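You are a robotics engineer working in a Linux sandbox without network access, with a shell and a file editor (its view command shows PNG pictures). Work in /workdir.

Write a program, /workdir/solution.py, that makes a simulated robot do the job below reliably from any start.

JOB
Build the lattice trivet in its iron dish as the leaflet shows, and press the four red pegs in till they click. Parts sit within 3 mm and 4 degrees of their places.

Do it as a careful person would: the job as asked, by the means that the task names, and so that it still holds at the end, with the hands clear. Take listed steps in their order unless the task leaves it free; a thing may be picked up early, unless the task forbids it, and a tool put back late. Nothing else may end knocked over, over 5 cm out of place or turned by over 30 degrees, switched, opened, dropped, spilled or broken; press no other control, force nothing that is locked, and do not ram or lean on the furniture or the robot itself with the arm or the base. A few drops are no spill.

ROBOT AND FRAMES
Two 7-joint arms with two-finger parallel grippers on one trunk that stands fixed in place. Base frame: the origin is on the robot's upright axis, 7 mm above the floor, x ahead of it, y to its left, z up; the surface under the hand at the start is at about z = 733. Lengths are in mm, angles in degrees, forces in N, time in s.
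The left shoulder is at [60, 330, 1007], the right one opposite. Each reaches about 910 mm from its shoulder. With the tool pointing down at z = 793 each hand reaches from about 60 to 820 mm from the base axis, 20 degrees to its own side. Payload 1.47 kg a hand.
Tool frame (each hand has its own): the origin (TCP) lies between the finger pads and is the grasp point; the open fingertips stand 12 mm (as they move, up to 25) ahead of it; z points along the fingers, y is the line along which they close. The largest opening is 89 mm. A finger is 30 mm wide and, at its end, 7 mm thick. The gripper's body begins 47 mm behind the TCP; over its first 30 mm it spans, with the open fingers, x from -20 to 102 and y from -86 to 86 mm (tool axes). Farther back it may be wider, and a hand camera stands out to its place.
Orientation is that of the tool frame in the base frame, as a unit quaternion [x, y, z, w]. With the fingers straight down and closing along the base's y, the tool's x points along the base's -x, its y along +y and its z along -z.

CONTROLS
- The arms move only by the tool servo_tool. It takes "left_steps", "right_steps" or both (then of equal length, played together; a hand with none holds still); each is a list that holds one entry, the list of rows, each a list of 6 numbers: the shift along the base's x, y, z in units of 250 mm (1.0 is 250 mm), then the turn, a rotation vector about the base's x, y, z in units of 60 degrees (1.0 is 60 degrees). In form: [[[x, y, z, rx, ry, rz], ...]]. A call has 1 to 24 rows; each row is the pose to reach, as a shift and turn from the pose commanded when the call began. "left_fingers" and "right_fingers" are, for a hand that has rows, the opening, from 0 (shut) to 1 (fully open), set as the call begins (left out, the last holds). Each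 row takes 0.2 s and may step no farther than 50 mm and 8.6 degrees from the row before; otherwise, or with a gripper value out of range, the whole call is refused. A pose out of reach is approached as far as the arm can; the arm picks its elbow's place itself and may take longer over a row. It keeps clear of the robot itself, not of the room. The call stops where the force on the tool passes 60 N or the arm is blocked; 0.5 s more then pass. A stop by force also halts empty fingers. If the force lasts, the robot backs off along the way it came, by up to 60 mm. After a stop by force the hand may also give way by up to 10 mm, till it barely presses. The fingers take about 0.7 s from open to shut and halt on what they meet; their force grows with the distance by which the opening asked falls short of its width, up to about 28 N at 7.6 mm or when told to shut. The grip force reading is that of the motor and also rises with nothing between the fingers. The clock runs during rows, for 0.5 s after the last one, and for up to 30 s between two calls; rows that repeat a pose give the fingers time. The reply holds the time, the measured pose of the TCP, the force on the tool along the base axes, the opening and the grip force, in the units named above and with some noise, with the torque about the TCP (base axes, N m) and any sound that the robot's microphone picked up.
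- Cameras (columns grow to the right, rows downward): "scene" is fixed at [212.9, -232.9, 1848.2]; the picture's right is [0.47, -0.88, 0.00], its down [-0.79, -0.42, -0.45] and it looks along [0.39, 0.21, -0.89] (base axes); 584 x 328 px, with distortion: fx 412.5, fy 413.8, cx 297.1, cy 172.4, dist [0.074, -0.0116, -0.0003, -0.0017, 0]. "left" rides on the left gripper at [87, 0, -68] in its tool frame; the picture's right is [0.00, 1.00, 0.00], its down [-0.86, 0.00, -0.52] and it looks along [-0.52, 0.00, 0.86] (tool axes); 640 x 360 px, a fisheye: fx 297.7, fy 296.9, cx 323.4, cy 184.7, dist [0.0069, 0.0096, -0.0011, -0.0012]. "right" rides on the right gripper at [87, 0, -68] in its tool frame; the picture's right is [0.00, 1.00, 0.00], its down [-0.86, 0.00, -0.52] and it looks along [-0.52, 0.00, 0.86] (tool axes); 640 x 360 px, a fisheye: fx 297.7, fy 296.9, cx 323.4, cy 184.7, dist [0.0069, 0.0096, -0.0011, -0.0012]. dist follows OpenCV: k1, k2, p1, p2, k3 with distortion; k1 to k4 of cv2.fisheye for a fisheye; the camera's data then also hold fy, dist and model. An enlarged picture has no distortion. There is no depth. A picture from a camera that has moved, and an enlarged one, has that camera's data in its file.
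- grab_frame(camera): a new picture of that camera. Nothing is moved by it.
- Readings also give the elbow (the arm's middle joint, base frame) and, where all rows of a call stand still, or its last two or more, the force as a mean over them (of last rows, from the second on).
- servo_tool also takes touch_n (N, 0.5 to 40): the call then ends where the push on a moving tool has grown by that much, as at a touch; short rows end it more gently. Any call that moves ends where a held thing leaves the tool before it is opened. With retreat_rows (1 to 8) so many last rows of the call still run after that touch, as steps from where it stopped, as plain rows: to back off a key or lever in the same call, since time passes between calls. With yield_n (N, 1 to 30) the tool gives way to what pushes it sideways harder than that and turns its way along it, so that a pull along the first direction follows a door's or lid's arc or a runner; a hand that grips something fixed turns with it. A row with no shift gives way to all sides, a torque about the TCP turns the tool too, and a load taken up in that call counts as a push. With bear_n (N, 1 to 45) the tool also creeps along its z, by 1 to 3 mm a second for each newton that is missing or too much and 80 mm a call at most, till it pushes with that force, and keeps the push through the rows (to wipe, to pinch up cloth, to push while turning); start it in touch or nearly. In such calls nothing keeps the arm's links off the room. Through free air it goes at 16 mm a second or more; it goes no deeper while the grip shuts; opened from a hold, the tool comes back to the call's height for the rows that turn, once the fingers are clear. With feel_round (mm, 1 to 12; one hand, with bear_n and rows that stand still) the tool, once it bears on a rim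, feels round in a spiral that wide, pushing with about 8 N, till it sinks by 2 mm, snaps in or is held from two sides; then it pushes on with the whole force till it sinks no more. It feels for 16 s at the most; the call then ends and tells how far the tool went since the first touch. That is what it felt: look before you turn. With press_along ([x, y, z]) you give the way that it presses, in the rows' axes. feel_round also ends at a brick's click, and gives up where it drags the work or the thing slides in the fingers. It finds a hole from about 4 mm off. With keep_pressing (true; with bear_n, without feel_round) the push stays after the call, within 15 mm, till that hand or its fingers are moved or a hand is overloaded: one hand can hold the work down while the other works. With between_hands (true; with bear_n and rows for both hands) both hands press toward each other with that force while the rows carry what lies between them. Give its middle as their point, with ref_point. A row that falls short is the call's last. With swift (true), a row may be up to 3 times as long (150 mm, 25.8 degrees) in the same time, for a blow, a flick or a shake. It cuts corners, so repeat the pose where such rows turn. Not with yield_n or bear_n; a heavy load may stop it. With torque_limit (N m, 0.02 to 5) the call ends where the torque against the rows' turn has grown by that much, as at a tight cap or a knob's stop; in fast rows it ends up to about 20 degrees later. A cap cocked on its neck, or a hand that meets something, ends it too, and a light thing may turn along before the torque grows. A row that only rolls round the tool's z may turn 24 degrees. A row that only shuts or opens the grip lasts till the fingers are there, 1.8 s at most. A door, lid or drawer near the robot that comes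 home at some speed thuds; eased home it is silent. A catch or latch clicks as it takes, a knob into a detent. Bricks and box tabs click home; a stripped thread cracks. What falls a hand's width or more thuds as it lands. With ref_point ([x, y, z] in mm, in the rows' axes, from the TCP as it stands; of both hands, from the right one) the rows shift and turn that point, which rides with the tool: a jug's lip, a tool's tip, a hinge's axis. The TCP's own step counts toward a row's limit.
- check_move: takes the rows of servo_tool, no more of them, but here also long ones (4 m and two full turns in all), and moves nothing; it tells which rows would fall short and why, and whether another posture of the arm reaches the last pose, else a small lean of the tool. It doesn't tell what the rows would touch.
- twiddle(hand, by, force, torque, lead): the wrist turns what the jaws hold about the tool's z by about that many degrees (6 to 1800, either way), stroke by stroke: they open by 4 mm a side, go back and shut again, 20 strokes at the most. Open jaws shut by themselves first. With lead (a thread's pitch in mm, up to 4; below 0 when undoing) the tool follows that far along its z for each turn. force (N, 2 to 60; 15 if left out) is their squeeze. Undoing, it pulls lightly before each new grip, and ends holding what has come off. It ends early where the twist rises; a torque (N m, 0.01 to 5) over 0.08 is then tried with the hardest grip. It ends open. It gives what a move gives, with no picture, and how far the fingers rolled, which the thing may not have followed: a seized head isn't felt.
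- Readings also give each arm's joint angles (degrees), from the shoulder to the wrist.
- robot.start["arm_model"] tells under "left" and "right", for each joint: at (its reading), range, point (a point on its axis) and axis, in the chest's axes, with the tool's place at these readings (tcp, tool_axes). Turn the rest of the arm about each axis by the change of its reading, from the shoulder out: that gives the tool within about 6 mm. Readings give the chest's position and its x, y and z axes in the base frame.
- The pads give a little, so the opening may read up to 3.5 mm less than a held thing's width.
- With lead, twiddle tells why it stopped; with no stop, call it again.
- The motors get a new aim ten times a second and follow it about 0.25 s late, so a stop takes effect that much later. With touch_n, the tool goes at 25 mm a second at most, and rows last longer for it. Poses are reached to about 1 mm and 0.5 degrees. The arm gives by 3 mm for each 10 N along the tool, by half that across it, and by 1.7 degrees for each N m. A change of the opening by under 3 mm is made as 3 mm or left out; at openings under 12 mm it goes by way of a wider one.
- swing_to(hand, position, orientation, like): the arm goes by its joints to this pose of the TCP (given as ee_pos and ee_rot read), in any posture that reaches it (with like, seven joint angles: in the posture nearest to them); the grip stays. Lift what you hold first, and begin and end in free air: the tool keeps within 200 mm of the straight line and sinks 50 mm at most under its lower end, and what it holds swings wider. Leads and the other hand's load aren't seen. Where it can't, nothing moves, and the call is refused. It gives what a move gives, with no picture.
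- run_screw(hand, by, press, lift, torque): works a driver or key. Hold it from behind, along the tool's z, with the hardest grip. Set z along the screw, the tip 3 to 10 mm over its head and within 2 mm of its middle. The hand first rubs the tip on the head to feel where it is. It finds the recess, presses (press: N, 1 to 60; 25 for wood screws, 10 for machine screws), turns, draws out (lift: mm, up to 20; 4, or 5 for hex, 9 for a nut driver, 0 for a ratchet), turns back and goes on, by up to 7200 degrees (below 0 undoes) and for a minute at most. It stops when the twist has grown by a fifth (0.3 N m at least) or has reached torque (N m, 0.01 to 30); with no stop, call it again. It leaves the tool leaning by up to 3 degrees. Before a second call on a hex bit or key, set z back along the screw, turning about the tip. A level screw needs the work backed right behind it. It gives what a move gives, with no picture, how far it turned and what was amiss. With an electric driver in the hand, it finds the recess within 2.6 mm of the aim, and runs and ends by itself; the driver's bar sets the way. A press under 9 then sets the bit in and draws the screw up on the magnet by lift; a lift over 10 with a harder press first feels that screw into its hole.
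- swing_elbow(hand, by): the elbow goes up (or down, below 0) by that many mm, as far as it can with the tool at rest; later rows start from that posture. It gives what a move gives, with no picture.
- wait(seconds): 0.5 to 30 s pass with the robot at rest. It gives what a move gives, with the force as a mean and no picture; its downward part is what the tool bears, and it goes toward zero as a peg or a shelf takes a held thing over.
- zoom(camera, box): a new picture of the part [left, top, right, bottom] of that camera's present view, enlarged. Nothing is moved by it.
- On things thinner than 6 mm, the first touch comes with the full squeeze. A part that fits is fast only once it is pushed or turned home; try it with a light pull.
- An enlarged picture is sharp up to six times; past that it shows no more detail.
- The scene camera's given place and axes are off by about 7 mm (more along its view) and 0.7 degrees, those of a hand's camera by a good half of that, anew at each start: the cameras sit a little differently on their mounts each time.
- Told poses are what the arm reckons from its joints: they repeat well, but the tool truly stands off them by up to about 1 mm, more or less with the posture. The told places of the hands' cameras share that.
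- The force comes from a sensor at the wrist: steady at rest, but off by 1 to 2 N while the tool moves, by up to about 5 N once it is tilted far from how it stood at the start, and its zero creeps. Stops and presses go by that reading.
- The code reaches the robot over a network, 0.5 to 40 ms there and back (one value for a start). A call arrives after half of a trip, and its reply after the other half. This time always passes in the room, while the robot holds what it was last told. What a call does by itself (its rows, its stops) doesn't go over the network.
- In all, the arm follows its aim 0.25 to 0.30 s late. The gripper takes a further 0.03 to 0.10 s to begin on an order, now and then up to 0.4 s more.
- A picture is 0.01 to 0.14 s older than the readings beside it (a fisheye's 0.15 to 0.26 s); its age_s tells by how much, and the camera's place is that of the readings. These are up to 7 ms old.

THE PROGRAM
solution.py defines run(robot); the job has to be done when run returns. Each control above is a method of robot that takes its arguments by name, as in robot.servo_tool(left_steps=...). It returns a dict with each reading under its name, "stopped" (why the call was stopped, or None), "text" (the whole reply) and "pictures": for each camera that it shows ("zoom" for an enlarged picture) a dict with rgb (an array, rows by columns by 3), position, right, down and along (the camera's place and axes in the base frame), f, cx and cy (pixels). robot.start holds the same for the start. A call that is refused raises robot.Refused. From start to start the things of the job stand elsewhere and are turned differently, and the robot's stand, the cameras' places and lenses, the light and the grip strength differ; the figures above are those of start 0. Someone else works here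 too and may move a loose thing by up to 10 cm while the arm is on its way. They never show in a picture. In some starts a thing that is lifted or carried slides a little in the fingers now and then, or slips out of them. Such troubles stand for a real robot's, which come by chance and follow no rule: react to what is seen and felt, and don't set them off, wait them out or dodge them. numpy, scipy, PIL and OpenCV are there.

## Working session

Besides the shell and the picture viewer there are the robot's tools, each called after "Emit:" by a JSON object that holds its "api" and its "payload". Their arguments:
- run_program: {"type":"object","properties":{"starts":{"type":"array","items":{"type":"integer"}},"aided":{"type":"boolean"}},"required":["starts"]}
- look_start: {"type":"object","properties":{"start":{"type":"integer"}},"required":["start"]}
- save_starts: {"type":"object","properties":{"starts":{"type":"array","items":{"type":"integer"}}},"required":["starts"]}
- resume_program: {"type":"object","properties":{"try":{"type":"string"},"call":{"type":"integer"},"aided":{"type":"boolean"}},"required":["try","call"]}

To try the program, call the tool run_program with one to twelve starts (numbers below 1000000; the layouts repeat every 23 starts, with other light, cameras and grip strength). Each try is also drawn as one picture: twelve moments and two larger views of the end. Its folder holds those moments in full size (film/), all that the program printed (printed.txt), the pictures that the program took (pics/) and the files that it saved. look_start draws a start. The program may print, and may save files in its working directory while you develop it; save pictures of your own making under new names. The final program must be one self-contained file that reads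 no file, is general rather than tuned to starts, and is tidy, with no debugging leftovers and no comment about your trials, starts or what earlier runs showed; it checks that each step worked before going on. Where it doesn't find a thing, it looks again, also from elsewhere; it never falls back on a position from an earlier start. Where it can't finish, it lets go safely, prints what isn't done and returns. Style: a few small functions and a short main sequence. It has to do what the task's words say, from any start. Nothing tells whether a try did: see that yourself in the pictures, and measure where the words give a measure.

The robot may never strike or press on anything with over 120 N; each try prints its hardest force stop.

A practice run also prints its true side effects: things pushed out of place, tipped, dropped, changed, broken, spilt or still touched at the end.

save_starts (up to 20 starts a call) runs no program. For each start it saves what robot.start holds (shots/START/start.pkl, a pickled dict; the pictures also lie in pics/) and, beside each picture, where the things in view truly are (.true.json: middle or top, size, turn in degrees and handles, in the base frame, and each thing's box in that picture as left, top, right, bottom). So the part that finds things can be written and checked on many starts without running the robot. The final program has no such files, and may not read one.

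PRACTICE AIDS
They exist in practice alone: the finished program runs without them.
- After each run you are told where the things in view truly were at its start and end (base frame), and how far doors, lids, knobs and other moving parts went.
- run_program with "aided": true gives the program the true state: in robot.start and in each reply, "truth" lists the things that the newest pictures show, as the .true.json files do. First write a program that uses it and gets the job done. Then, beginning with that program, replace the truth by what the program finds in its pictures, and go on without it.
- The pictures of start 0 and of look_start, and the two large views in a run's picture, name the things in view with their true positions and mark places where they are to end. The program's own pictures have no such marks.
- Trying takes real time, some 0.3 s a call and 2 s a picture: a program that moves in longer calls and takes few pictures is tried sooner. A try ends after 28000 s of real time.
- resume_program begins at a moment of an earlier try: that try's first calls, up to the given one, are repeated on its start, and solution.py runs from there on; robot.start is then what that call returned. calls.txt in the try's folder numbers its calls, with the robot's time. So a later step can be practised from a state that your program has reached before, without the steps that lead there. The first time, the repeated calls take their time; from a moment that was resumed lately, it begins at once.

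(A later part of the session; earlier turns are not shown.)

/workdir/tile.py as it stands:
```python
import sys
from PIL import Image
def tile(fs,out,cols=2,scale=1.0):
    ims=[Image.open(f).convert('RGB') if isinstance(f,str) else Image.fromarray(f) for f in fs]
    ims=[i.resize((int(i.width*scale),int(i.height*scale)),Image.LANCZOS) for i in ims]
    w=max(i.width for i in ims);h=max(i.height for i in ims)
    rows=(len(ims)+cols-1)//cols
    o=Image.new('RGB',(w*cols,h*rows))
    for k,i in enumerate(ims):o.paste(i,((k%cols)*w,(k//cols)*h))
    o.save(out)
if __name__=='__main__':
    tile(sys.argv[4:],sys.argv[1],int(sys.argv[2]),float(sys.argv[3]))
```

View /tmp/a.png

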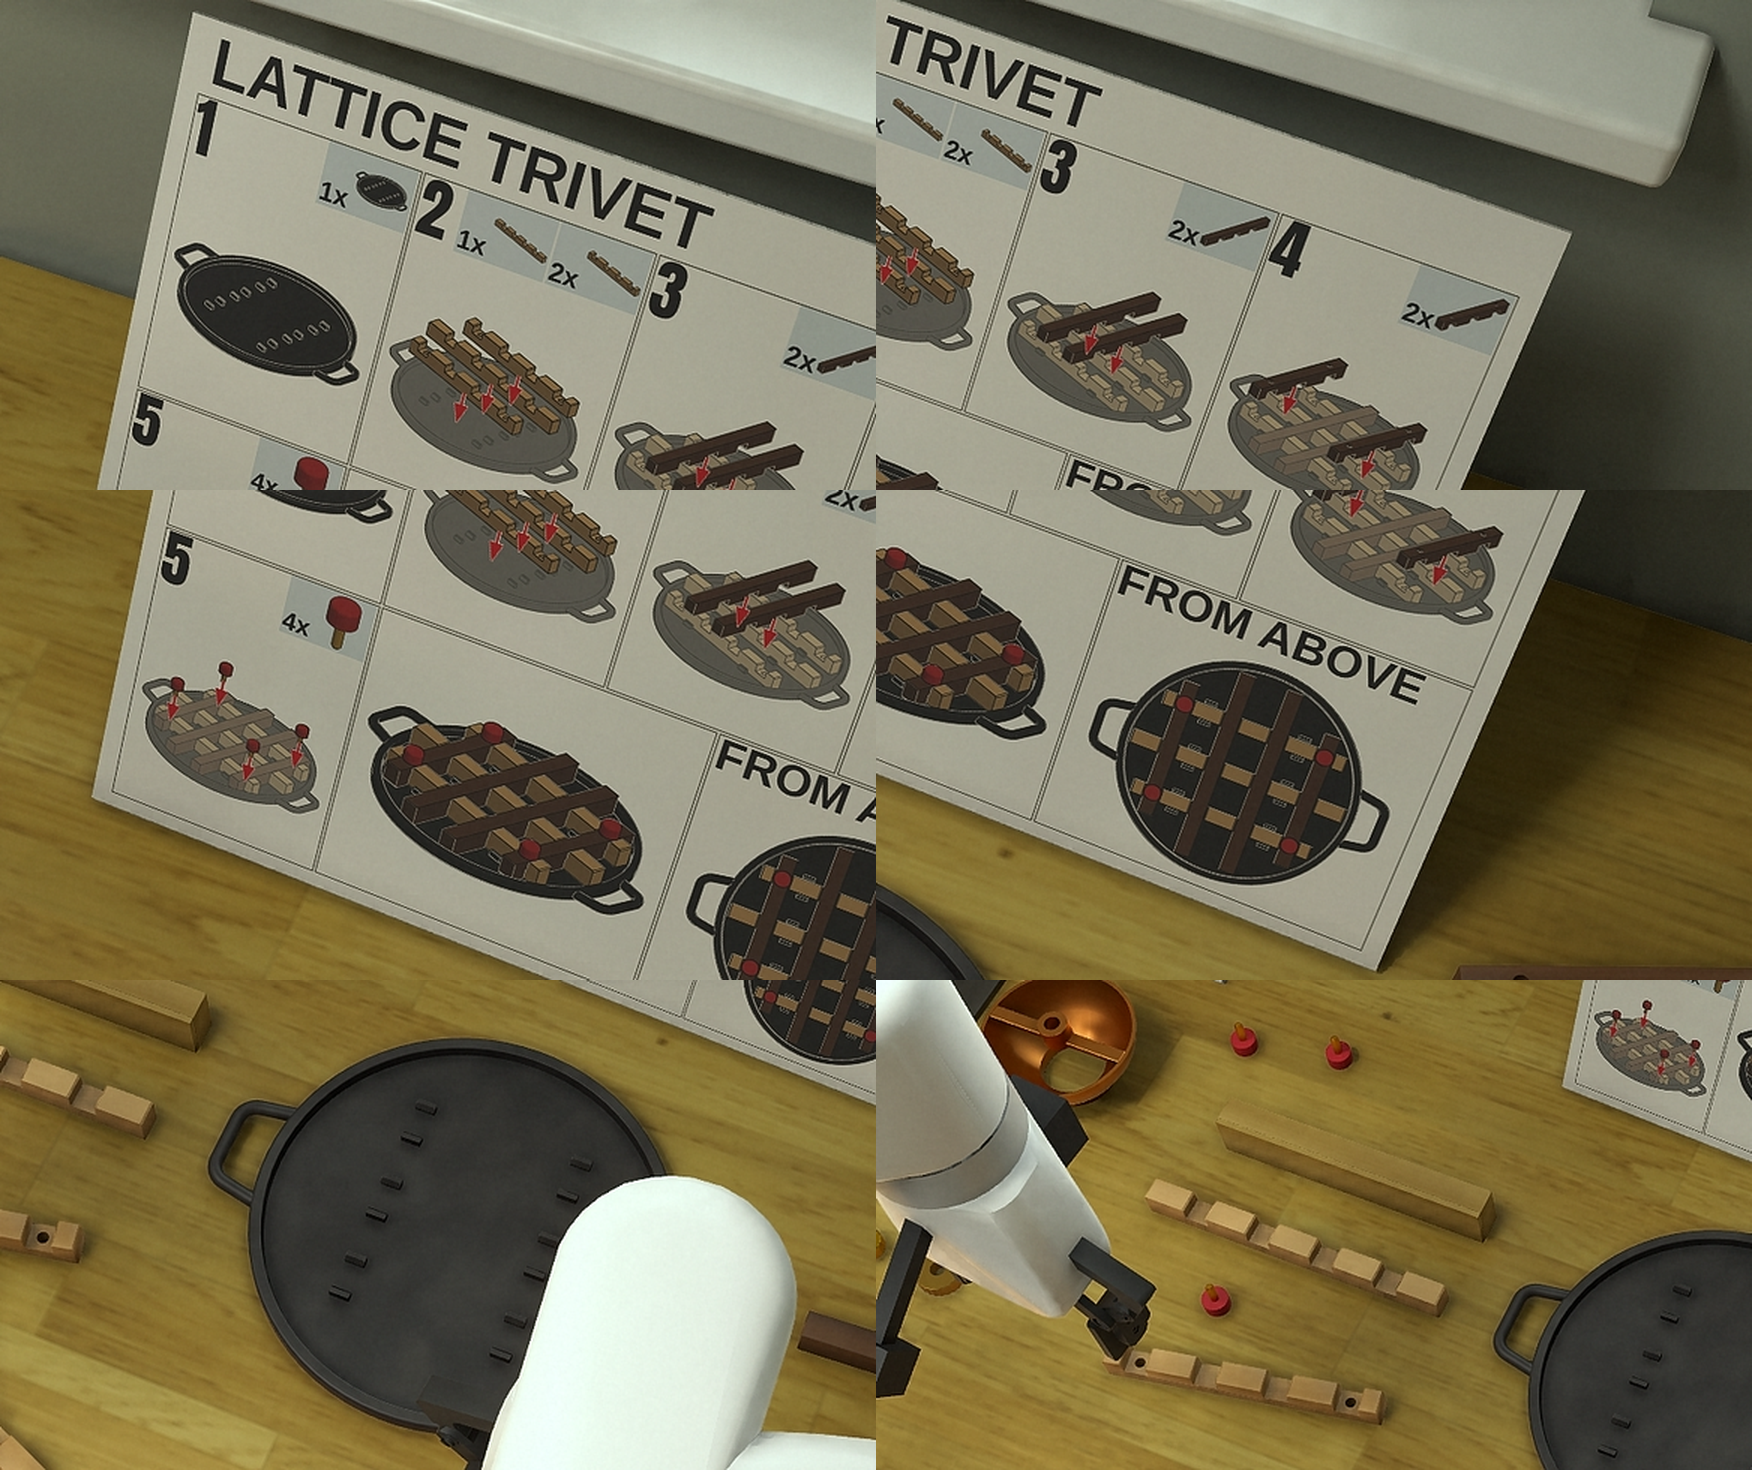

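```bash
cd /workdir && cat > truth.py <<'EOF'
import json,glob,sys
def truth(s):
    out=[]
    for f in sorted(glob.glob(f'/workdir/shots/{s}/pics/*.true.json')):
        for t in json.load(open(f))['things']:
            if not any(o['name']==t['name'] and o['centre']==t['centre'] for o in out): out.append(t)
    return out
if __name__=='__main__':
  for s in range(12):
    print('--',s)
    for t in sorted(truth(s),key=lambda t:t['name']):
        if any(k in t['name'] for k in('slat','peg','dish')): print('  ',t['name'],[int(v) for v in t['centre']],[int(v) for v in t['size']],int(t['yaw']),t['tilt'],t['foot_top_z'][0])
    print('   other:',[(t['name'],[int(v) for v in t['centre'][:2]]) for t in truth(s) if not any(k in t['name'] for k in('slat','peg','dish'))])
EOF
python truth.py; python tile.py /tmp/a.png 3 1.1 shots/{0,1,2,3,4,5,6,7,8,9,10,11}/pics/000_scene.png
```

```text
-- 0
   long maple slat [633, 277, 743] [221, 16, 20] -85 0 733.0
   long walnut slat [450, -263, 743] [212, 16, 20] -50 0 733.0
   long walnut slat [714, -324, 743] [212, 16, 20] -82 0 733.0
   peg block [700, 269, 751] [200, 36, 22] -85 90 733.0
   red peg [574, 303, 747] [18, 18, 30] -122 180 733.0
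   red peg [759, 404, 747] [18, 18, 30] 171 180 733.0
   red peg [781, 337, 747] [18, 18, 30] -30 180 733.0
   red peg [403, -16, 747] [18, 18, 30] 129 180 733.0
   short maple slat [532, 251, 743] [187, 16, 20] -74 0 733.0
   short maple slat [431, 119, 743] [187, 16, 20] -106 0 733.0
   short walnut slat [641, -288, 743] [154, 16, 20] -68 0 733.0
   short walnut slat [890, -340, 743] [154, 16, 20] 117 0 733.0
   trivet dish [667, -25, 741] [307, 240, 17] -85 0 733.0
   other: [('setting wheel', [507, 483]), ('mill crank', [571, 506]), ('thumb nut', [499, 539])]
-- 1
   long maple slat [693, 10, 757] [221, 16, 20] -100 0 747.0
   long walnut slat [386, -443, 757] [212, 16, 20] -38 0 747.0
   long walnut slat [750, -592, 757] [212, 16, 20] 23 0 747.0
   red peg [874, -11, 762] [18, 18, 30] 164 180 747.0
   red peg [638, 87, 762] [18, 18, 30] 140 180 747.0
   red peg [866, 16, 762] [18, 18, 30] -144 180 747.0
   red peg [468, -194, 762] [18, 18, 30] 149 180 747.0
   short maple slat [595, 42, 757] [187, 16, 20] 85 0 747.0
   short maple slat [492, -19, 757] [187, 16, 20] -103 0 747.0
   short walnut slat [532, -583, 757] [154, 16, 20] -78 0 747.0
   short walnut slat [627, -591, 757] [154, 16, 20] -101 0 747.0
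   other: [('thumb nut', [703, 468]), ('thumb nut', [692, 414]), ('thumb nut', [681, 359]), ('ring burr', [767, 440]), ('burr spindle', [751, 360])]
-- 2
   long maple slat [433, 134, 753] [221, 16, 20] 84 0 743.0
   long walnut slat [422, -374, 753] [212, 16, 20] 176 0 743.0
   long walnut slat [714, -521, 753] [212, 16, 20] -75 0 743.0
   red peg [600, 203, 758] [18, 18, 30] 91 180 743.0
   red peg [801, 199, 758] [18, 18, 30] 86 180 743.0
   red peg [792, 22, 758] [18, 18, 30] 94 180 743.0
   red peg [611, -4, 758] [18, 18, 30] 74 180 743.0
   short maple slat [434, -243, 753] [187, 16, 20] -80 0 743.0
   short maple slat [655, 104, 753] [187, 16, 20] -101 0 743.0
   short walnut slat [505, -487, 753] [154, 16, 20] -118 0 743.0
   short walnut slat [601, -466, 753] [154, 16, 20] -99 0 743.0
   trivet dish [651, -217, 752] [307, 240, 17] -96 0 743.0
   other: [('setting wheel', [597, 312])]
-- 3
   long maple slat [620, 158, 746] [221, 16, 20] -95 0 736.0
   long walnut slat [416, -454, 746] [212, 16, 20] -107 0 736.0
   long walnut slat [591, -459, 746] [212, 16, 20] -93 0 736.0
   peg block [737, 127, 747] [200, 36, 22] -94 0 736.0
   red peg [677, 54, 751] [18, 18, 30] 72 180 736.0
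   red peg [492, 178, 751] [18, 18, 30] -143 180 736.0
   red peg [528, 90, 751] [18, 18, 30] -169 180 736.0
   red peg [775, 29, 751] [18, 18, 30] 20 180 736.0
   short maple slat [417, 64, 746] [187, 16, 20] 18 0 736.0
   short maple slat [443, -105, 746] [187, 16, 20] 127 0 736.0
   short walnut slat [702, -420, 746] [154, 16, 20] 97 0 736.0
   short walnut slat [533, -409, 746] [154, 16, 20] -89 0 736.0
   trivet dish [654, -158, 745] [307, 240, 17] -94 0 736.0
   other: [('setting wheel', [582, 370]), ('mill crank', [649, 381]), ('thumb nut', [584, 427])]
-- 4
   long maple slat [656, 176, 758] [221, 16, 20] -95 0 748.0
   long walnut slat [411, -340, 758] [212, 16, 20] 33 0 748.0
   long walnut slat [738, -431, 758] [212, 16, 20] -87 0 748.0
   red peg [781, 257, 762] [18, 18, 30] 56 180 748.0
   red peg [494, 122, 762] [18, 18, 30] 136 180 748.0
   red peg [816, 160, 762] [18, 18, 30] 80 180 748.0
   red peg [331, 134, 762] [18, 18, 30] -178 180 748.0
   short maple slat [564, 199, 758] [187, 16, 20] -81 0 748.0
   short maple slat [609, 173, 758] [187, 16, 20] -87 0 748.0
   short walnut slat [626, -383, 758] [154, 16, 20] -94 0 748.0
   short walnut slat [861, -361, 758] [154, 16, 20] 137 0 748.0
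   other: [('thumb nut', [537, 625]), ('thumb nut', [539, 569]), ('ring burr', [605, 613]), ('burr spindle', [609, 531]), ('thumb nut', [542, 513])]
-- 5
   long maple slat [637, 210, 758] [221, 16, 20] -89 0 748.0
   long walnut slat [441, -421, 758] [212, 16, 20] 34 0 748.0
   long walnut slat [646, -293, 758] [212, 16, 20] 12 0 748.0
   peg block [707, 212, 766] [200, 36, 22] -89 90 748.0
   red peg [659, 115, 763] [18, 18, 30] 137 180 748.0
   red peg [455, 19, 763] [18, 18, 30] -166 180 748.0
   red peg [859, 173, 763] [18, 18, 30] -152 180 748.0
   red peg [878, 143, 763] [18, 18, 30] 58 180 748.0
   short maple slat [359, 205, 758] [187, 16, 20] 120 0 748.0
   short maple slat [568, 184, 758] [187, 16, 20] 79 0 748.0
   short walnut slat [690, -423, 758] [154, 16, 20] -113 0 748.0
   short walnut slat [422, -195, 758] [154, 16, 20] 71 0 748.0
   trivet dish [651, -79, 757] [307, 240, 17] -89 0 748.0
   other: [('setting wheel', [530, 439]), ('mill crank', [595, 457]), ('thumb nut', [527, 496])]
-- 6
   long maple slat [660, 203, 741] [221, 16, 20] -93 0 731.0
   long walnut slat [543, -406, 741] [212, 16, 20] -92 0 731.0
   long walnut slat [775, -434, 741] [212, 16, 20] -94 0 731.0
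   peg block [727, 169, 749] [200, 36, 22] -92 90 731.0
   red peg [773, 47, 746] [18, 18, 30] -109 180 731.0
   red peg [878, 91, 746] [18, 18, 30] -88 180 731.0
   red peg [699, 320, 746] [18, 18, 30] 115 180 731.0
   red peg [587, 215, 746] [18, 18, 30] 140 180 731.0
   short maple slat [552, 174, 741] [187, 16, 20] -92 0 731.0
   short maple slat [487, 263, 741] [187, 16, 20] 67 0 731.0
   short walnut slat [356, -283, 741] [154, 16, 20] 74 0 731.0
   short walnut slat [633, -389, 741] [154, 16, 20] 69 0 731.0
   trivet dish [659, -120, 740] [307, 240, 17] -92 0 731.0
   other: [('setting wheel', [560, 403]), ('mill crank', [627, 419]), ('thumb nut', [560, 460])]
-- 7
   long maple slat [624, 177, 747] [221, 16, 20] -92 0 737.0
   long walnut slat [531, -420, 747] [212, 16, 20] -72 0 737.0
   long walnut slat [715, -447, 747] [212, 16, 20] 119 0 737.0
   peg block [693, 175, 748] [200, 36, 22] -92 0 737.0
   red peg [737, 178, 751] [18, 18, 30] -163 180 737.0
   red peg [530, 64, 751] [18, 18, 30] -121 180 737.0
   red peg [374, 1, 751] [18, 18, 30] -11 180 737.0
   red peg [518, 166, 751] [18, 18, 30] -153 180 737.0
   short maple slat [461, 195, 747] [187, 16, 20] -105 0 737.0
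   short maple slat [545, 322, 747] [187, 16, 20] 173 0 737.0
   short walnut slat [434, -390, 747] [154, 16, 20] 77 0 737.0
   short walnut slat [399, -211, 747] [154, 16, 20] 29 0 737.0
   trivet dish [625, -113, 745] [307, 240, 17] -92 0 737.0
   other: [('setting wheel', [528, 410]), ('mill crank', [594, 425]), ('thumb nut', [527, 467])]
-- 8
   long maple slat [636, 267, 742] [221, 16, 20] -91 0 732.0
   long walnut slat [571, -309, 742] [212, 16, 20] -94 0 732.0
   long walnut slat [812, -321, 742] [212, 16, 20] 33 0 732.0
   red peg [740, 190, 747] [18, 18, 30] -106 180 732.0
   red peg [758, 388, 747] [18, 18, 30] 82 180 732.0
   red peg [507, -99, 747] [18, 18, 30] 40 180 732.0
   red peg [808, 364, 747] [18, 18, 30] -93 180 732.0
   short maple slat [452, 255, 742] [187, 16, 20] -49 0 732.0
   short maple slat [584, 247, 742] [187, 16, 20] -80 0 732.0
   short walnut slat [649, -374, 742] [154, 16, 20] -85 0 732.0
   short walnut slat [451, -263, 742] [154, 16, 20] -54 0 732.0
   trivet dish [659, -18, 741] [307, 240, 17] -85 0 732.0
   other: [('setting wheel', [504, 490]), ('mill crank', [568, 513]), ('thumb nut', [497, 547])]
-- 9
   long maple slat [612, 238, 751] [221, 16, 20] -89 0 741.0
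   long walnut slat [494, -345, 751] [212, 16, 20] -91 0 741.0
   long walnut slat [716, -354, 751] [212, 16, 20] 151 0 741.0
   red peg [786, 296, 756] [18, 18, 30] 39 180 741.0
   red peg [491, -9, 756] [18, 18, 30] 18 180 741.0
   red peg [766, 185, 756] [18, 18, 30] 44 180 741.0
   red peg [744, 341, 756] [18, 18, 30] -119 180 741.0
   short maple slat [429, 221, 751] [187, 16, 20] -43 0 741.0
   short maple slat [549, 255, 751] [187, 16, 20] 106 0 741.0
   short walnut slat [566, -317, 751] [154, 16, 20] -86 0 741.0
   short walnut slat [391, -270, 751] [154, 16, 20] -95 0 741.0
   other: [('thumb nut', [503, 632]), ('thumb nut', [504, 576]), ('thumb nut', [503, 688]), ('burr spindle', [572, 592]), ('thumb nut', [505, 520])]
-- 10
   long maple slat [386, 92, 756] [221, 16, 20] -104 0 746.0
   long walnut slat [384, -477, 756] [212, 16, 20] -37 0 746.0
   long walnut slat [713, -482, 756] [212, 16, 20] 97 0 746.0
   red peg [685, 25, 760] [18, 18, 30] 111 180 746.0
   red peg [775, 37, 760] [18, 18, 30] -178 180 746.0
   red peg [851, 85, 760] [18, 18, 30] 25 180 746.0
   red peg [474, 62, 760] [18, 18, 30] -176 180 746.0
   short maple slat [462, -108, 756] [187, 16, 20] 104 0 746.0
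   short maple slat [644, 112, 756] [187, 16, 20] -88 0 746.0
   short walnut slat [408, -311, 756] [154, 16, 20] -106 0 746.0
   short walnut slat [615, -503, 756] [154, 16, 20] -76 0 746.0
   other: [('thumb nut', [598, 514]), ('thumb nut', [593, 458]), ('thumb nut', [602, 570]), ('thumb nut', [588, 402]), ('burr spindle', [662, 467])]
-- 11
   long maple slat [644, 172, 754] [221, 16, 20] -93 0 744.0
   long walnut slat [706, -425, 754] [212, 16, 20] 50 0 744.0
   long walnut slat [426, -287, 754] [212, 16, 20] 97 0 744.0
   red peg [867, 195, 759] [18, 18, 30] 22 180 744.0
   red peg [608, 98, 759] [18, 18, 30] -44 180 744.0
   red peg [672, 119, 753] [18, 18, 30] 74 92 742.0
   red peg [820, 294, 759] [18, 18, 30] 16 180 744.0
   short maple slat [393, 95, 754] [187, 16, 20] 43 0 744.0
   short maple slat [539, 167, 754] [187, 16, 20] -97 0 744.0
   short walnut slat [583, -379, 754] [154, 16, 20] -82 0 744.0
   short walnut slat [507, -462, 754] [154, 16, 20] 100 0 744.0
   other: [('thumb nut', [564, 632]), ('thumb nut', [561, 576]), ('thumb nut', [558, 520]), ('ring burr', [631, 613]), ('burr spindle', [626, 531])]
```

View /tmp/a.png

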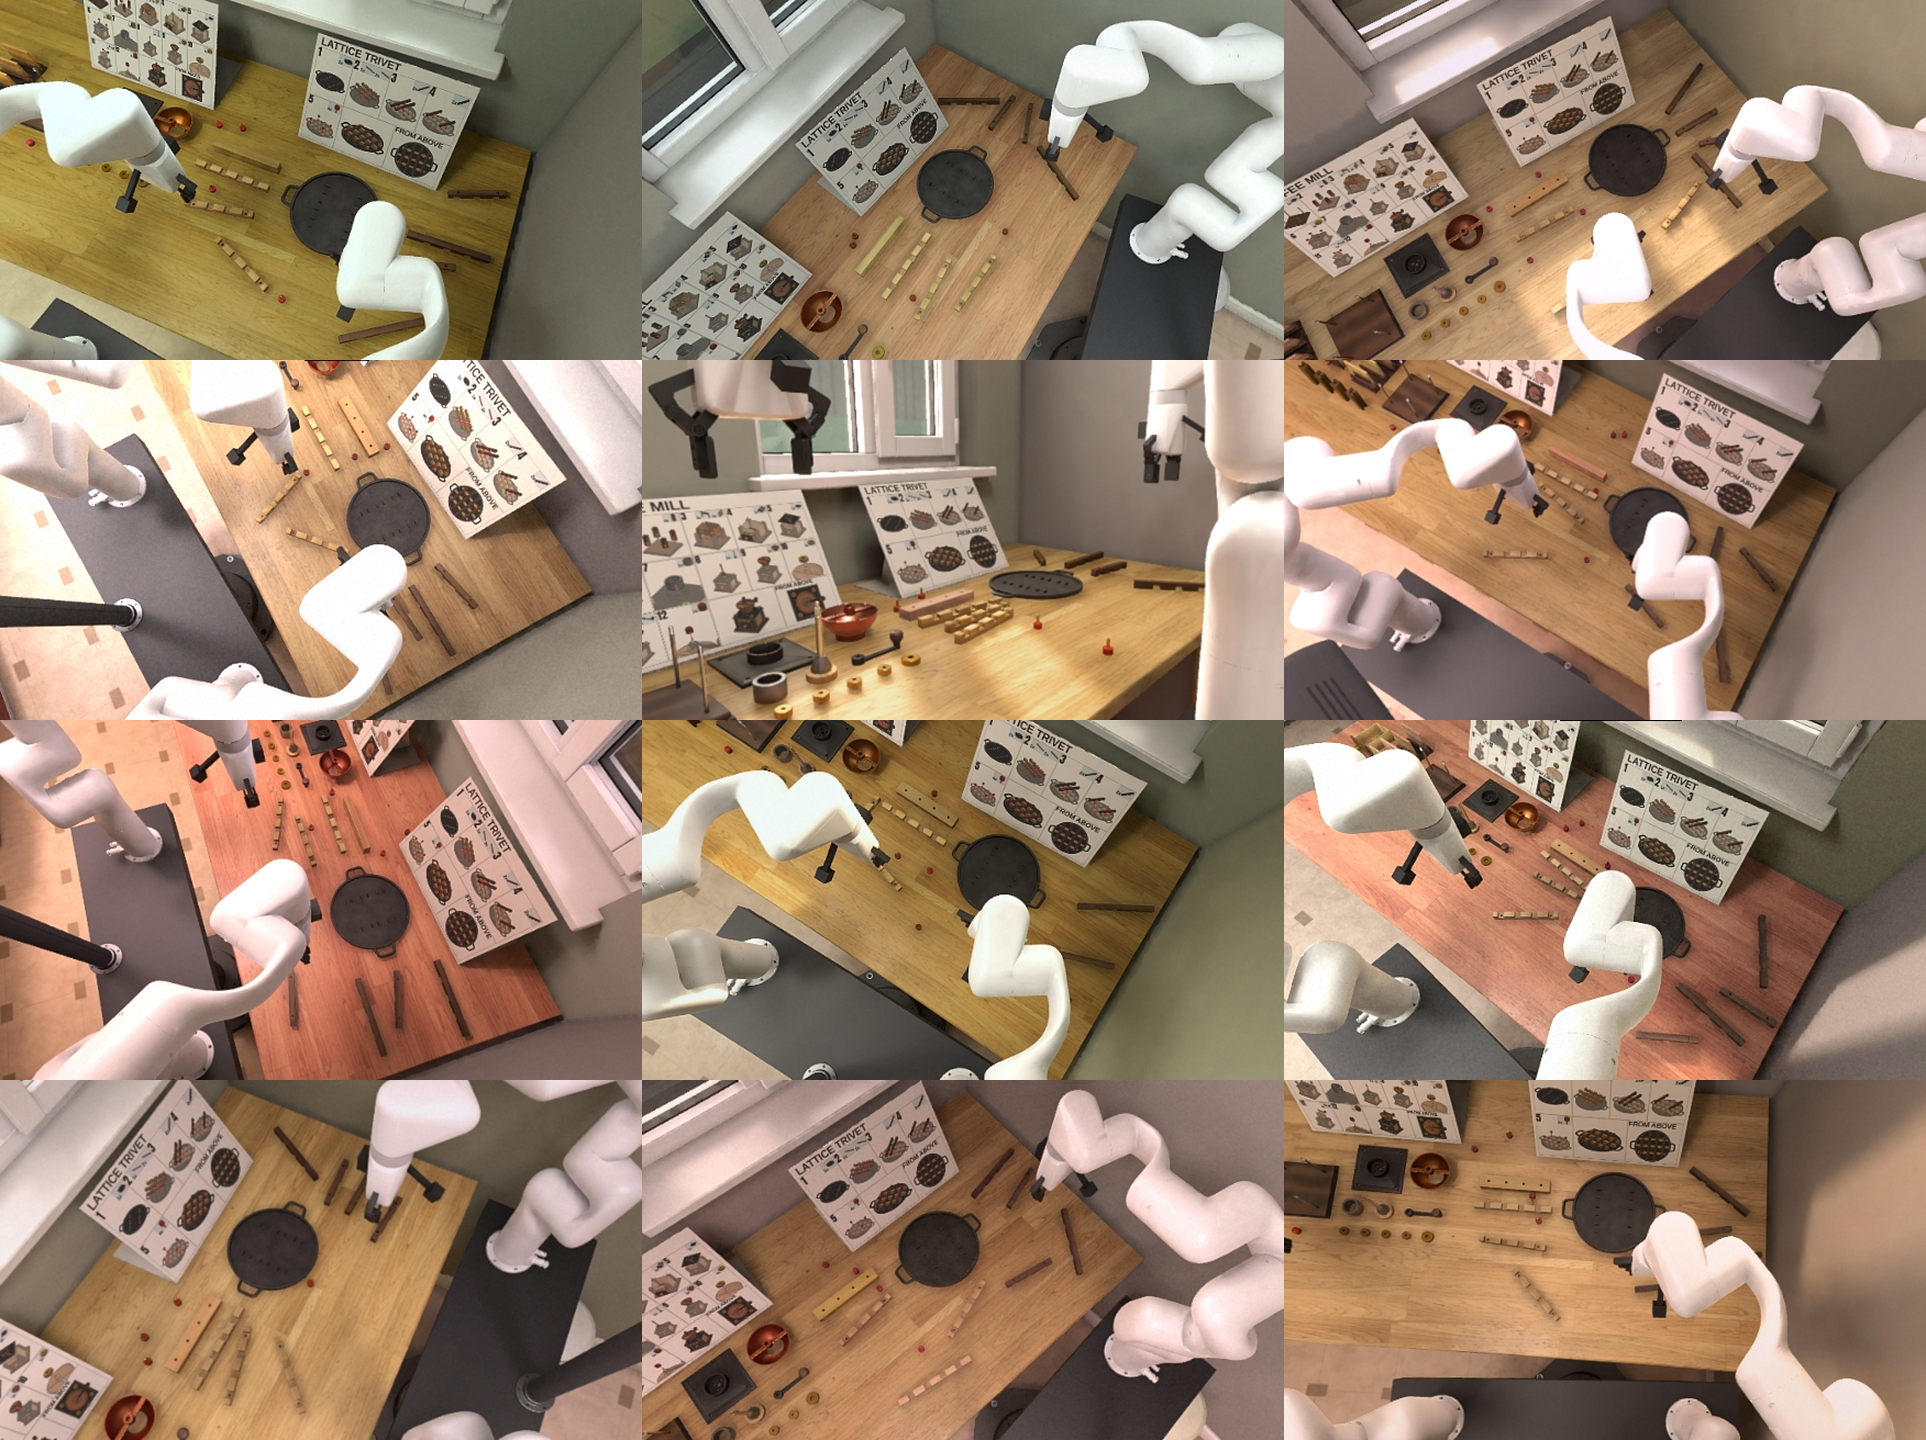

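```bash
cd /workdir && python - <<'EOF'
import pickle,numpy as np
from truth import truth
for s in range(12):
    d=pickle.load(open(f'shots/{s}/start.pkl','rb'))
    m=d['arm_model']
    ch=np.array(d['chest position'])
    L=ch+m['left']['point'][0];R=ch+m['right']['point'][0]
    print(s,'L',L,'R',R,d['left_ee_pos'],d['right_ee_pos'],d['left_ee_rot'],d['right_ee_rot'])
    print('   ',d['left_joint angles'],d['right_joint angles'],m['left']['axis'][0],m['right']['axis'][0])
    print('   ',[(k,p['rgb'].shape[:2],p['f'],p.get('model')) for k,p in d['pictures'].items()], np.round(d['pictures']['left']['position']-d['left_ee_pos'],1),np.round(d['pictures']['right']['position']-d['right_ee_pos'],1),d['pictures']['left']['along'])
    print('   far:',[(t['name'][:9],int(np.linalg.norm(t['centre']-L)),int(np.linalg.norm(t['centre']-R))) for t in truth(s) if any(k in t['name'] for k in('slat','red peg','dish')) and (min(np.linalg.norm(t['centre']-L),np.linalg.norm(t['centre']-R))>730 or 'dish' in t['name'])])
print(d.keys())
import cv2,scipy;print(cv2.__version__,scipy.__version__,np.__version__)
EOF
python --version; pip list 2>/dev/null | head -40; python tile.py /tmp/a.png 3 1 shots/{1,4,6,8,9,11}/pics/000_left.png
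```

```text
0 L [  60.1  330.  1007. ] R [  60.1 -330.  1007. ] [462.1, 267.0, 983.2] [475.1, -188.0, 980.1] [0.0, 1.0, -0.002, 0.001] [0.0, 1.0, 0.0, 0.0]
    [89.6, -40.4, -65.5, 125.2, -37.2, 77.2, -140.1] [65.8, -9.0, -44.6, 121.7, -7.0, 64.9, -155.5] [0.0, 0.0, -1.0] [0.0, 0.0, 1.0]
    [('scene', (328, 584), 412.5, 'radial'), ('right', (360, 640), 297.7, 'fisheye'), ('left', (360, 640), 297.7, 'fisheye')] [-86.7  -0.5  66.6] [-86.3   0.2  68.4] [ 0.5189 -0.0013 -0.8548]
   far: [('short wal', 1098, 870), ('red peg', 749, 1046), ('red peg', 766, 1015), ('trivet di', 751, 729)]
1 L [  60.   329.9 1007.1] R [  60.  -330.1 1007.1] [535.1, 531.4, 984.7] [414.6, -336.4, 1081.9] [0.0, 1.0, 0.0, 0.0] [0.0, 1.0, -0.001, 0.001]
    [-4.7, 8.7, -19.6, 104.0, 3.1, 67.8, 154.8] [65.4, -40.5, -45.6, 119.7, -27.8, 91.1, -153.0] [0.0, 0.0, -1.0] [0.0, 0.0, 1.0]
    [('scene', (328, 584), 391.1, 'radial'), ('right', (360, 640), 297.7, 'fisheye'), ('left', (360, 640), 297.7, 'fisheye')] [-86.6  -1.   66.8] [-86.3   0.6  68.4] [ 5.175e-01 -1.000e-04 -8.557e-01]
   far: [('long mapl', 752, 760), ('long waln', 1178, 779), ('red peg', 915, 908), ('red peg', 899, 910)]
2 L [  60.2  330.  1007. ] R [  60.2 -330.  1007. ] [384.8, 72.4, 1065.0] [373.4, -273.5, 1078.7] [0.0, 1.0, 0.0, 0.0] [0.0, 1.0, 0.0, 0.0]
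    [37.0, -12.6, 1.3, 114.1, 0.3, 78.4, -141.8] [62.1, -41.3, -35.0, 126.0, -22.3, 89.7, -145.5] [0.0, 0.0, -1.0] [0.0, 0.0, 1.0]
    [('scene', (328, 584), 450.5, 'radial'), ('right', (360, 640), 297.7, 'fisheye'), ('left', (360, 640), 297.7, 'fisheye')] [-86.7  -0.8  66.8] [-86.5   0.5  68.7] [ 5.172e-01  5.000e-04 -8.559e-01]
   far: [('red peg', 792, 943), ('red peg', 832, 849), ('trivet di', 844, 653)]
3 L [  60.2  330.  1007. ] R [  60.2 -330.  1007. ] [456.2, 77.2, 982.6] [434.6, -291.1, 1044.0] [-0.001, 1.0, 0.0, -0.001] [-0.001, 1.0, 0.001, 0.001]
    [24.3, -0.4, 8.2, 114.9, 0.1, 65.6, -147.5] [45.6, -24.5, -32.7, 124.0, -13.2, 77.3, -161.8] [0.0, 0.0, -1.0] [0.0, 0.0, 1.0]
    [('scene', (328, 584), 346.9, 'radial'), ('right', (360, 640), 297.7, 'fisheye'), ('left', (360, 640), 297.7, 'fisheye')] [-86.6  -1.   66.7] [-86.3   0.2  68.2] [ 0.516   0.0016 -0.8566]
   far: [('red peg', 816, 839), ('trivet di', 812, 671)]
4 L [  59.9  329.9 1007.1] R [  59.9 -330.1 1007.1] [454.3, 663.0, 1088.2] [413.6, -207.5, 1035.9] [0.0, 1.0, 0.0, 0.0] [-0.001, 1.0, 0.0, 0.0]
    [-14.6, 8.8, -28.5, 87.6, 4.2, 84.7, 136.9] [65.3, -26.9, -37.8, 125.3, -16.6, 77.1, -145.6] [0.0, 0.0, -1.0] [0.0, 0.0, 1.0]
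    [('scene', (328, 584), 450.5, 'radial'), ('right', (360, 640), 297.7, 'fisheye'), ('left', (360, 640), 297.7, 'fisheye')] [-87.4  -1.1  66.3] [-86.4   0.4  68.7] [ 0.5186  0.0015 -0.855 ]
   far: [('short wal', 1086, 839), ('red peg', 765, 961), ('red peg', 812, 933)]
5 L [  60.   330.  1006.9] R [  60.  -330.  1006.9] [428.4, 174.7, 1026.0] [415.2, -205.7, 1074.4] [0.0, 1.0, 0.0, 0.0] [0.0, 1.0, 0.0, 0.001]
    [73.2, -21.9, -43.2, 122.5, -15.4, 74.4, -143.7] [60.0, -24.5, -32.4, 118.9, -13.1, 82.2, -148.2] [0.0, 0.0, -1.0] [0.0, 0.0, 1.0]
    [('scene', (328, 584), 450.5, 'radial'), ('right', (360, 640), 297.7, 'fisheye'), ('left', (360, 640), 297.7, 'fisheye')] [-86.7  -0.4  66.7] [-86.2   0.8  68.2] [ 5.164e-01  1.000e-04 -8.563e-01]
   far: [('red peg', 850, 975), ('red peg', 873, 975), ('trivet di', 760, 689)]
6 L [  60.2  330.  1006.9] R [  60.2 -330.  1006.9] [423.6, 185.3, 1053.5] [417.6, -199.4, 1043.7] [0.002, 1.0, 0.001, -0.001] [0.001, 1.0, 0.001, 0.0]
    [72.7, -24.3, -41.8, 119.6, -16.3, 79.5, -143.6] [65.5, -25.1, -37.4, 123.1, -15.2, 77.8, -145.8] [0.0, 0.0, -1.0] [0.0, 0.0, 1.0]
    [('scene', (328, 584), 340.2, 'radial'), ('right', (360, 640), 297.7, 'fisheye'), ('left', (360, 640), 297.7, 'fisheye')] [-86.7  -0.7  66.9] [-86.3   0.5  68.7] [ 5.157e-01  3.000e-04 -8.567e-01]
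   far: [('long waln', 1079, 769), ('red peg', 810, 847), ('red peg', 891, 956), ('trivet di', 795, 688)]
7 L [  60.   330.1 1007.1] R [  60.  -329.9 1007.1] [436.5, 152.8, 1037.6] [420.8, -192.9, 1041.3] [0.0, 1.0, 0.0, -0.001] [0.0, 1.0, 0.0, 0.0]
    [39.2, -12.4, -12.6, 118.1, -2.8, 74.1, -152.4] [65.7, -23.7, -37.4, 122.7, -14.5, 76.9, -146.0] [0.0, 0.0, -1.0] [0.0, 0.0, 1.0]
    [('scene', (328, 584), 379.6, 'radial'), ('right', (360, 640), 297.7, 'fisheye'), ('left', (360, 640), 297.7, 'fisheye')] [-86.5  -1.2  66.9] [-86.    0.3  68.5] [ 5.160e-01  3.000e-04 -8.566e-01]
   far: [('red peg', 739, 884), ('trivet di', 764, 659)]
8 L [  60.   330.  1006.9] R [  60.  -330.  1006.9] [370.1, 277.3, 1073.2] [457.0, -72.8, 997.9] [0.0, 1.0, 0.0, -0.001] [0.0, 1.0, 0.0, 0.0]
    [44.2, -36.1, -24.6, 128.2, -14.2, 85.6, -155.0] [27.2, -0.4, 5.7, 112.3, 0.1, 68.1, -147.1] [0.0, 0.0, -1.0] [0.0, 0.0, 1.0]
    [('scene', (328, 584), 359.7, 'radial'), ('right', (360, 640), 297.7, 'fisheye'), ('left', (360, 640), 297.7, 'fisheye')] [-86.4  -0.7  67.1] [-86.3   0.8  68.5] [ 5.163e-01  7.000e-04 -8.564e-01]
   far: [('long waln', 1029, 797), ('red peg', 741, 894), ('red peg', 747, 1034), ('red peg', 792, 1052), ('trivet di', 742, 725)]
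9 L [  60.   329.9 1007. ] R [  60.  -330.1 1007. ] [341.9, 614.6, 1084.5] [374.1, -115.4, 1081.7] [-0.002, 1.0, -0.002, 0.002] [0.0, 1.0, -0.001, 0.0]
    [-38.1, -15.2, -6.3, 113.3, -1.3, 81.8, 136.3] [53.4, -19.8, -15.6, 117.2, -5.3, 82.1, -140.7] [0.0, 0.0, -1.0] [0.0, 0.0, 1.0]
    [('scene', (328, 584), 445.5, 'radial'), ('right', (360, 640), 297.7, 'fisheye'), ('left', (360, 640), 297.7, 'fisheye')] [-87.   -0.9  66.8] [-86.    0.2  68.6] [ 0.5203 -0.0016 -0.854 ]
   far: [('red peg', 768, 990), ('red peg', 763, 909)]
10 L [  60.   329.8 1007. ] R [  60.  -330.2 1007. ] [413.1, 519.7, 1039.1] [494.1, -433.2, 1009.9] [0.0, 1.0, 0.0, 0.0] [0.0, 1.0, 0.0, 0.0]
    [-46.9, -15.9, 16.3, 120.8, 4.6, 74.5, 147.6] [-64.0, -9.0, 47.7, 116.2, 7.1, 70.0, 160.9] [0.0, 0.0, -1.0] [0.0, 0.0, 1.0]
    [('scene', (328, 584), 386.5, 'radial'), ('right', (360, 640), 297.7, 'fisheye'), ('left', (360, 640), 297.7, 'fisheye')] [-86.9  -0.8  66.7] [-86.4   0.8  68.7] [ 5.166e-01  6.000e-04 -8.562e-01]
   far: [('red peg', 737, 760), ('red peg', 811, 840), ('red peg', 864, 926)]
11 L [  60.1  330.  1007.2] R [  60.1 -330.  1007.2] [465.2, 649.9, 996.4] [417.1, -200.1, 1079.0] [0.0, 1.0, 0.0, 0.0] [0.0, 1.0, 0.0, 0.0]
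    [-26.6, 8.0, -12.5, 102.5, 1.8, 69.6, 140.4] [65.3, -24.9, -36.0, 117.4, -14.4, 83.4, -146.4] [0.0, 0.0, -1.0] [0.0, 0.0, 1.0]
    [('scene', (328, 584), 394.9, 'radial'), ('right', (360, 640), 297.7, 'fisheye'), ('left', (360, 640), 297.7, 'fisheye')] [-86.9  -1.   66.9] [-86.2   0.3  68.7] [ 0.5173  0.     -0.8558]
   far: [('red peg', 854, 994), ('red peg', 800, 1014)]
dict_keys(['stopped', 'text', 'time', 'left_ee_pos', 'left_ee_rot', 'left_ft_force', 'left_moment', 'left_grip_width', 'left_gripper_force', 'left_joint angles', 'left_elbow', 'right_ee_pos', 'right_ee_rot', 'right_ft_force', 'right_moment', 'right_grip_width', 'right_gripper_force', 'right_joint angles', 'right_elbow', 'chest position', 'chest axes', 'pictures', 'arm_model'])
4.12.0 1.16.1 2.3.5
Python 3.13.15
```

View /tmp/a.png

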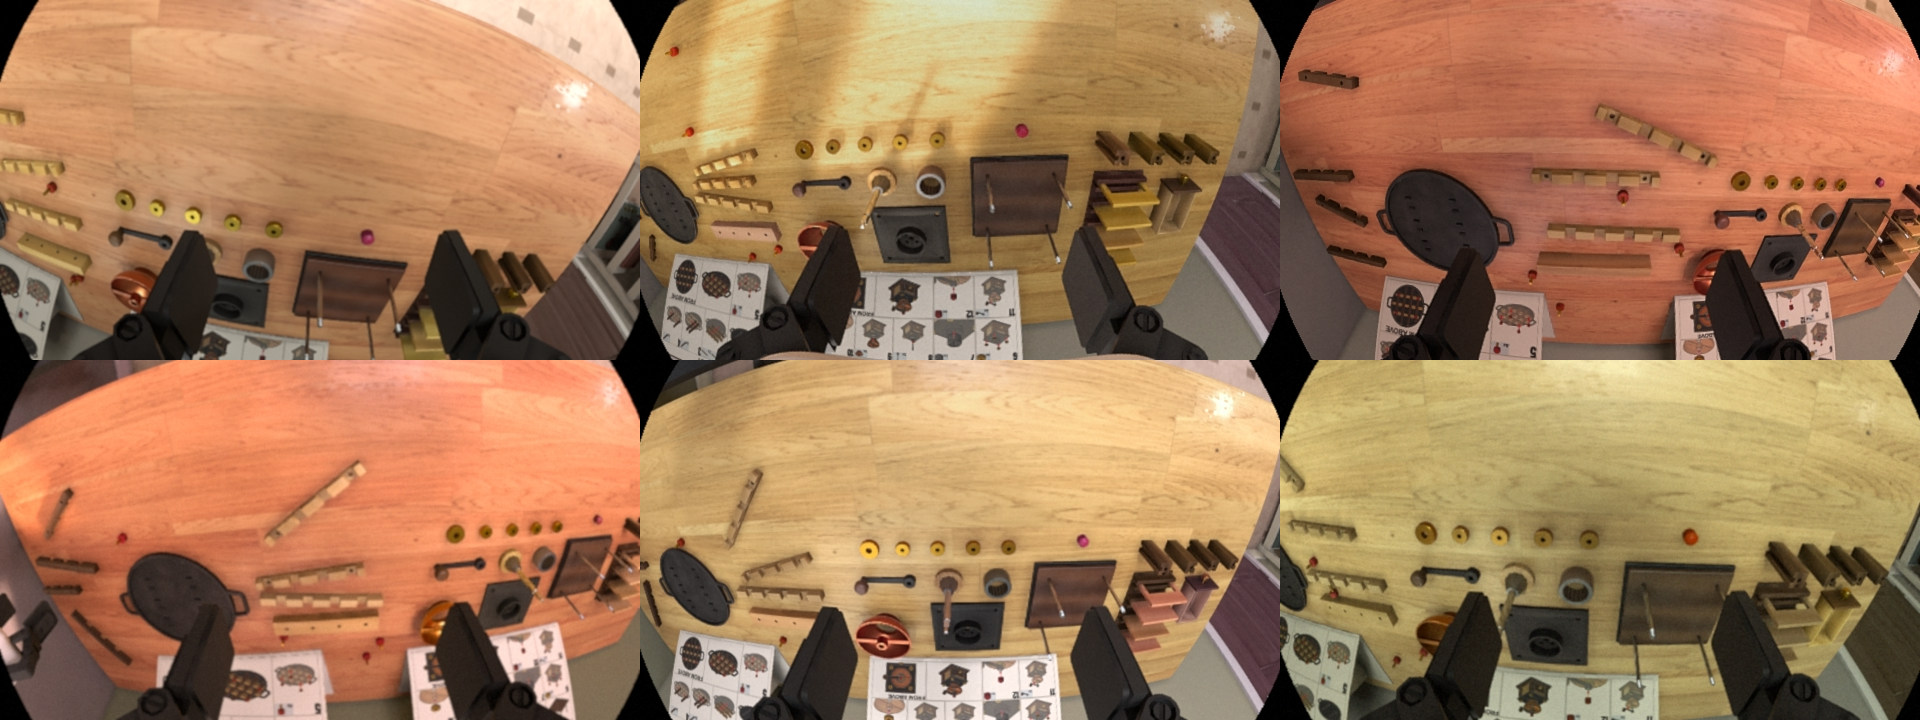

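Emit:
{"api": "save_starts", "payload": {"starts": [23,24,25,26,27,28,29,30,31,32,33,34,46,47,51,57,70,93,116,139]}}

```text
shots/23: start.pkl, pics/000_scene.true.json, pics/000_right.true.json, pics/000_left.true.json
shots/24: start.pkl, pics/000_scene.true.json, pics/000_right.true.json, pics/000_left.true.json
shots/25: start.pkl, pics/000_scene.true.json, pics/000_right.true.json, pics/000_left.true.json
shots/26: start.pkl, pics/000_scene.true.json, pics/000_right.true.json, pics/000_left.true.json
shots/27: start.pkl, pics/000_scene.true.json, pics/000_right.true.json, pics/000_left.true.json
shots/28: start.pkl, pics/000_scene.true.json, pics/000_right.true.json, pics/000_left.true.json
shots/29: start.pkl, pics/000_scene.true.json, pics/000_right.true.json, pics/000_left.true.json
shots/30: start.pkl, pics/000_scene.true.json, pics/000_right.true.json, pics/000_left.true.json
shots/31: start.pkl, pics/000_scene.true.json, pics/000_right.true.json, pics/000_left.true.json
shots/32: start.pkl, pics/000_scene.true.json, pics/000_right.true.json, pics/000_left.true.json
shots/33: start.pkl, pics/000_scene.true.json, pics/000_right.true.json, pics/000_left.true.json
shots/34: start.pkl, pics/000_scene.true.json, pics/000_right.true.json, pics/000_left.true.json
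shots/46: start.pkl, pics/000_scene.true.json, pics/000_right.true.json, pics/000_left.true.json
shots/47: start.pkl, pics/000_scene.true.json, pics/000_right.true.json, pics/000_left.true.json
shots/51: start.pkl, pics/000_scene.true.json, pics/000_right.true.json, pics/000_left.true.json
shots/57: start.pkl, pics/000_scene.true.json, pics/000_right.true.json, pics/000_left.true.json
shots/70: start.pkl, pics/000_scene.true.json, pics/000_right.true.json, pics/000_left.true.json
shots/93: start.pkl, pics/000_scene.true.json, pics/000_right.true.json, pics/000_left.true.json
shots/116: start.pkl, pics/000_scene.true.json, pics/000_right.true.json, pics/000_left.true.json
shots/139: start.pkl, pics/000_scene.true.json, pics/000_right.true.json, pics/000_left.true.json
```

```bash
cd /workdir && python - <<'EOF'
import pickle,numpy as np
from truth import truth
for s in [0,23,46,1,24,47,70,93,116,139,11,34,57,5,28,51]:
    T=truth(s)
    print(s,[([int(v) for v in t['centre']],t['tilt']) for t in T if t['name']=='red peg' or 'long maple' in t['name']],[t['tilt'] for t in T if 'slat' in t['name']])
EOF
```

```text
0 [([633, 277, 743], 0), ([574, 303, 747], 180), ([759, 404, 747], 180), ([781, 337, 747], 180), ([403, -16, 747], 180)] [0, 0, 0, 0, 0, 0, 0]
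23 [([633, 277, 743], 0), ([574, 303, 747], 180), ([759, 404, 747], 180), ([781, 337, 747], 180), ([403, -16, 747], 180)] [0, 0, 0, 0, 0, 0, 0]
46 [([633, 277, 743], 0), ([574, 303, 747], 180), ([759, 404, 747], 180), ([781, 337, 747], 180), ([403, -16, 747], 180)] [0, 0, 0, 0, 0, 0, 0]
1 [([693, 10, 757], 0), ([874, -11, 762], 180), ([638, 87, 762], 180), ([866, 16, 762], 180), ([468, -194, 762], 180)] [0, 0, 0, 0, 0, 0, 0]
24 [([693, 10, 757], 0), ([874, -10, 762], 180), ([638, 87, 762], 180), ([866, 16, 762], 180), ([468, -194, 762], 180)] [0, 0, 0, 0, 0, 0, 0]
47 [([693, 10, 757], 0), ([874, -11, 762], 180), ([638, 87, 762], 180), ([866, 16, 762], 180), ([468, -194, 762], 180)] [0, 0, 0, 0, 0, 0, 0]
70 [([693, 10, 757], 0), ([873, -10, 762], 180), ([636, 88, 762], 180), ([865, 15, 762], 180), ([468, -193, 762], 180)] [0, 0, 0, 0, 0, 0, 0]
93 [([693, 10, 757], 0), ([873, -10, 762], 180), ([638, 87, 762], 180), ([866, 16, 762], 180), ([468, -194, 762], 180)] [0, 0, 0, 0, 0, 0, 0]
116 [([693, 10, 757], 0), ([874, -10, 762], 180), ([638, 87, 762], 180), ([866, 16, 762], 180), ([468, -194, 762], 180)] [0, 0, 0, 0, 0, 0, 0]
139 [([693, 10, 757], 0), ([874, -11, 762], 180), ([638, 87, 762], 180), ([866, 16, 762], 180), ([468, -194, 762], 180)] [0, 0, 0, 0, 0, 0, 0]
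11 [([644, 172, 754], 0), ([867, 195, 759], 180), ([608, 98, 759], 180), ([672, 119, 753], 92), ([820, 294, 759], 180)] [0, 0, 0, 0, 0, 0, 0]
34 [([644, 172, 754], 0), ([867, 194, 759], 180), ([608, 98, 759], 180), ([672, 116, 753], 92), ([820, 293, 759], 180)] [0, 0, 0, 0, 0, 0, 0]
57 [([644, 172, 754], 0), ([867, 194, 759], 180), ([608, 98, 759], 180), ([672, 119, 753], 92), ([820, 293, 759], 180)] [0, 0, 0, 0, 0, 0, 0]
5 [([637, 210, 758], 0), ([659, 115, 763], 180), ([455, 19, 763], 180), ([859, 173, 763], 180), ([878, 143, 763], 180)] [0, 0, 0, 0, 0, 0, 0]
28 [([637, 210, 758], 0), ([659, 115, 763], 180), ([455, 19, 763], 180), ([859, 173, 763], 180), ([878, 142, 763], 180)] [0, 0, 0, 0, 0, 0, 0]
51 [([637, 210, 758], 0), ([658, 116, 763], 180), ([454, 19, 763], 180), ([858, 172, 763], 180), ([879, 144, 763], 180)] [0, 0, 0, 0, 0, 0, 0]
```

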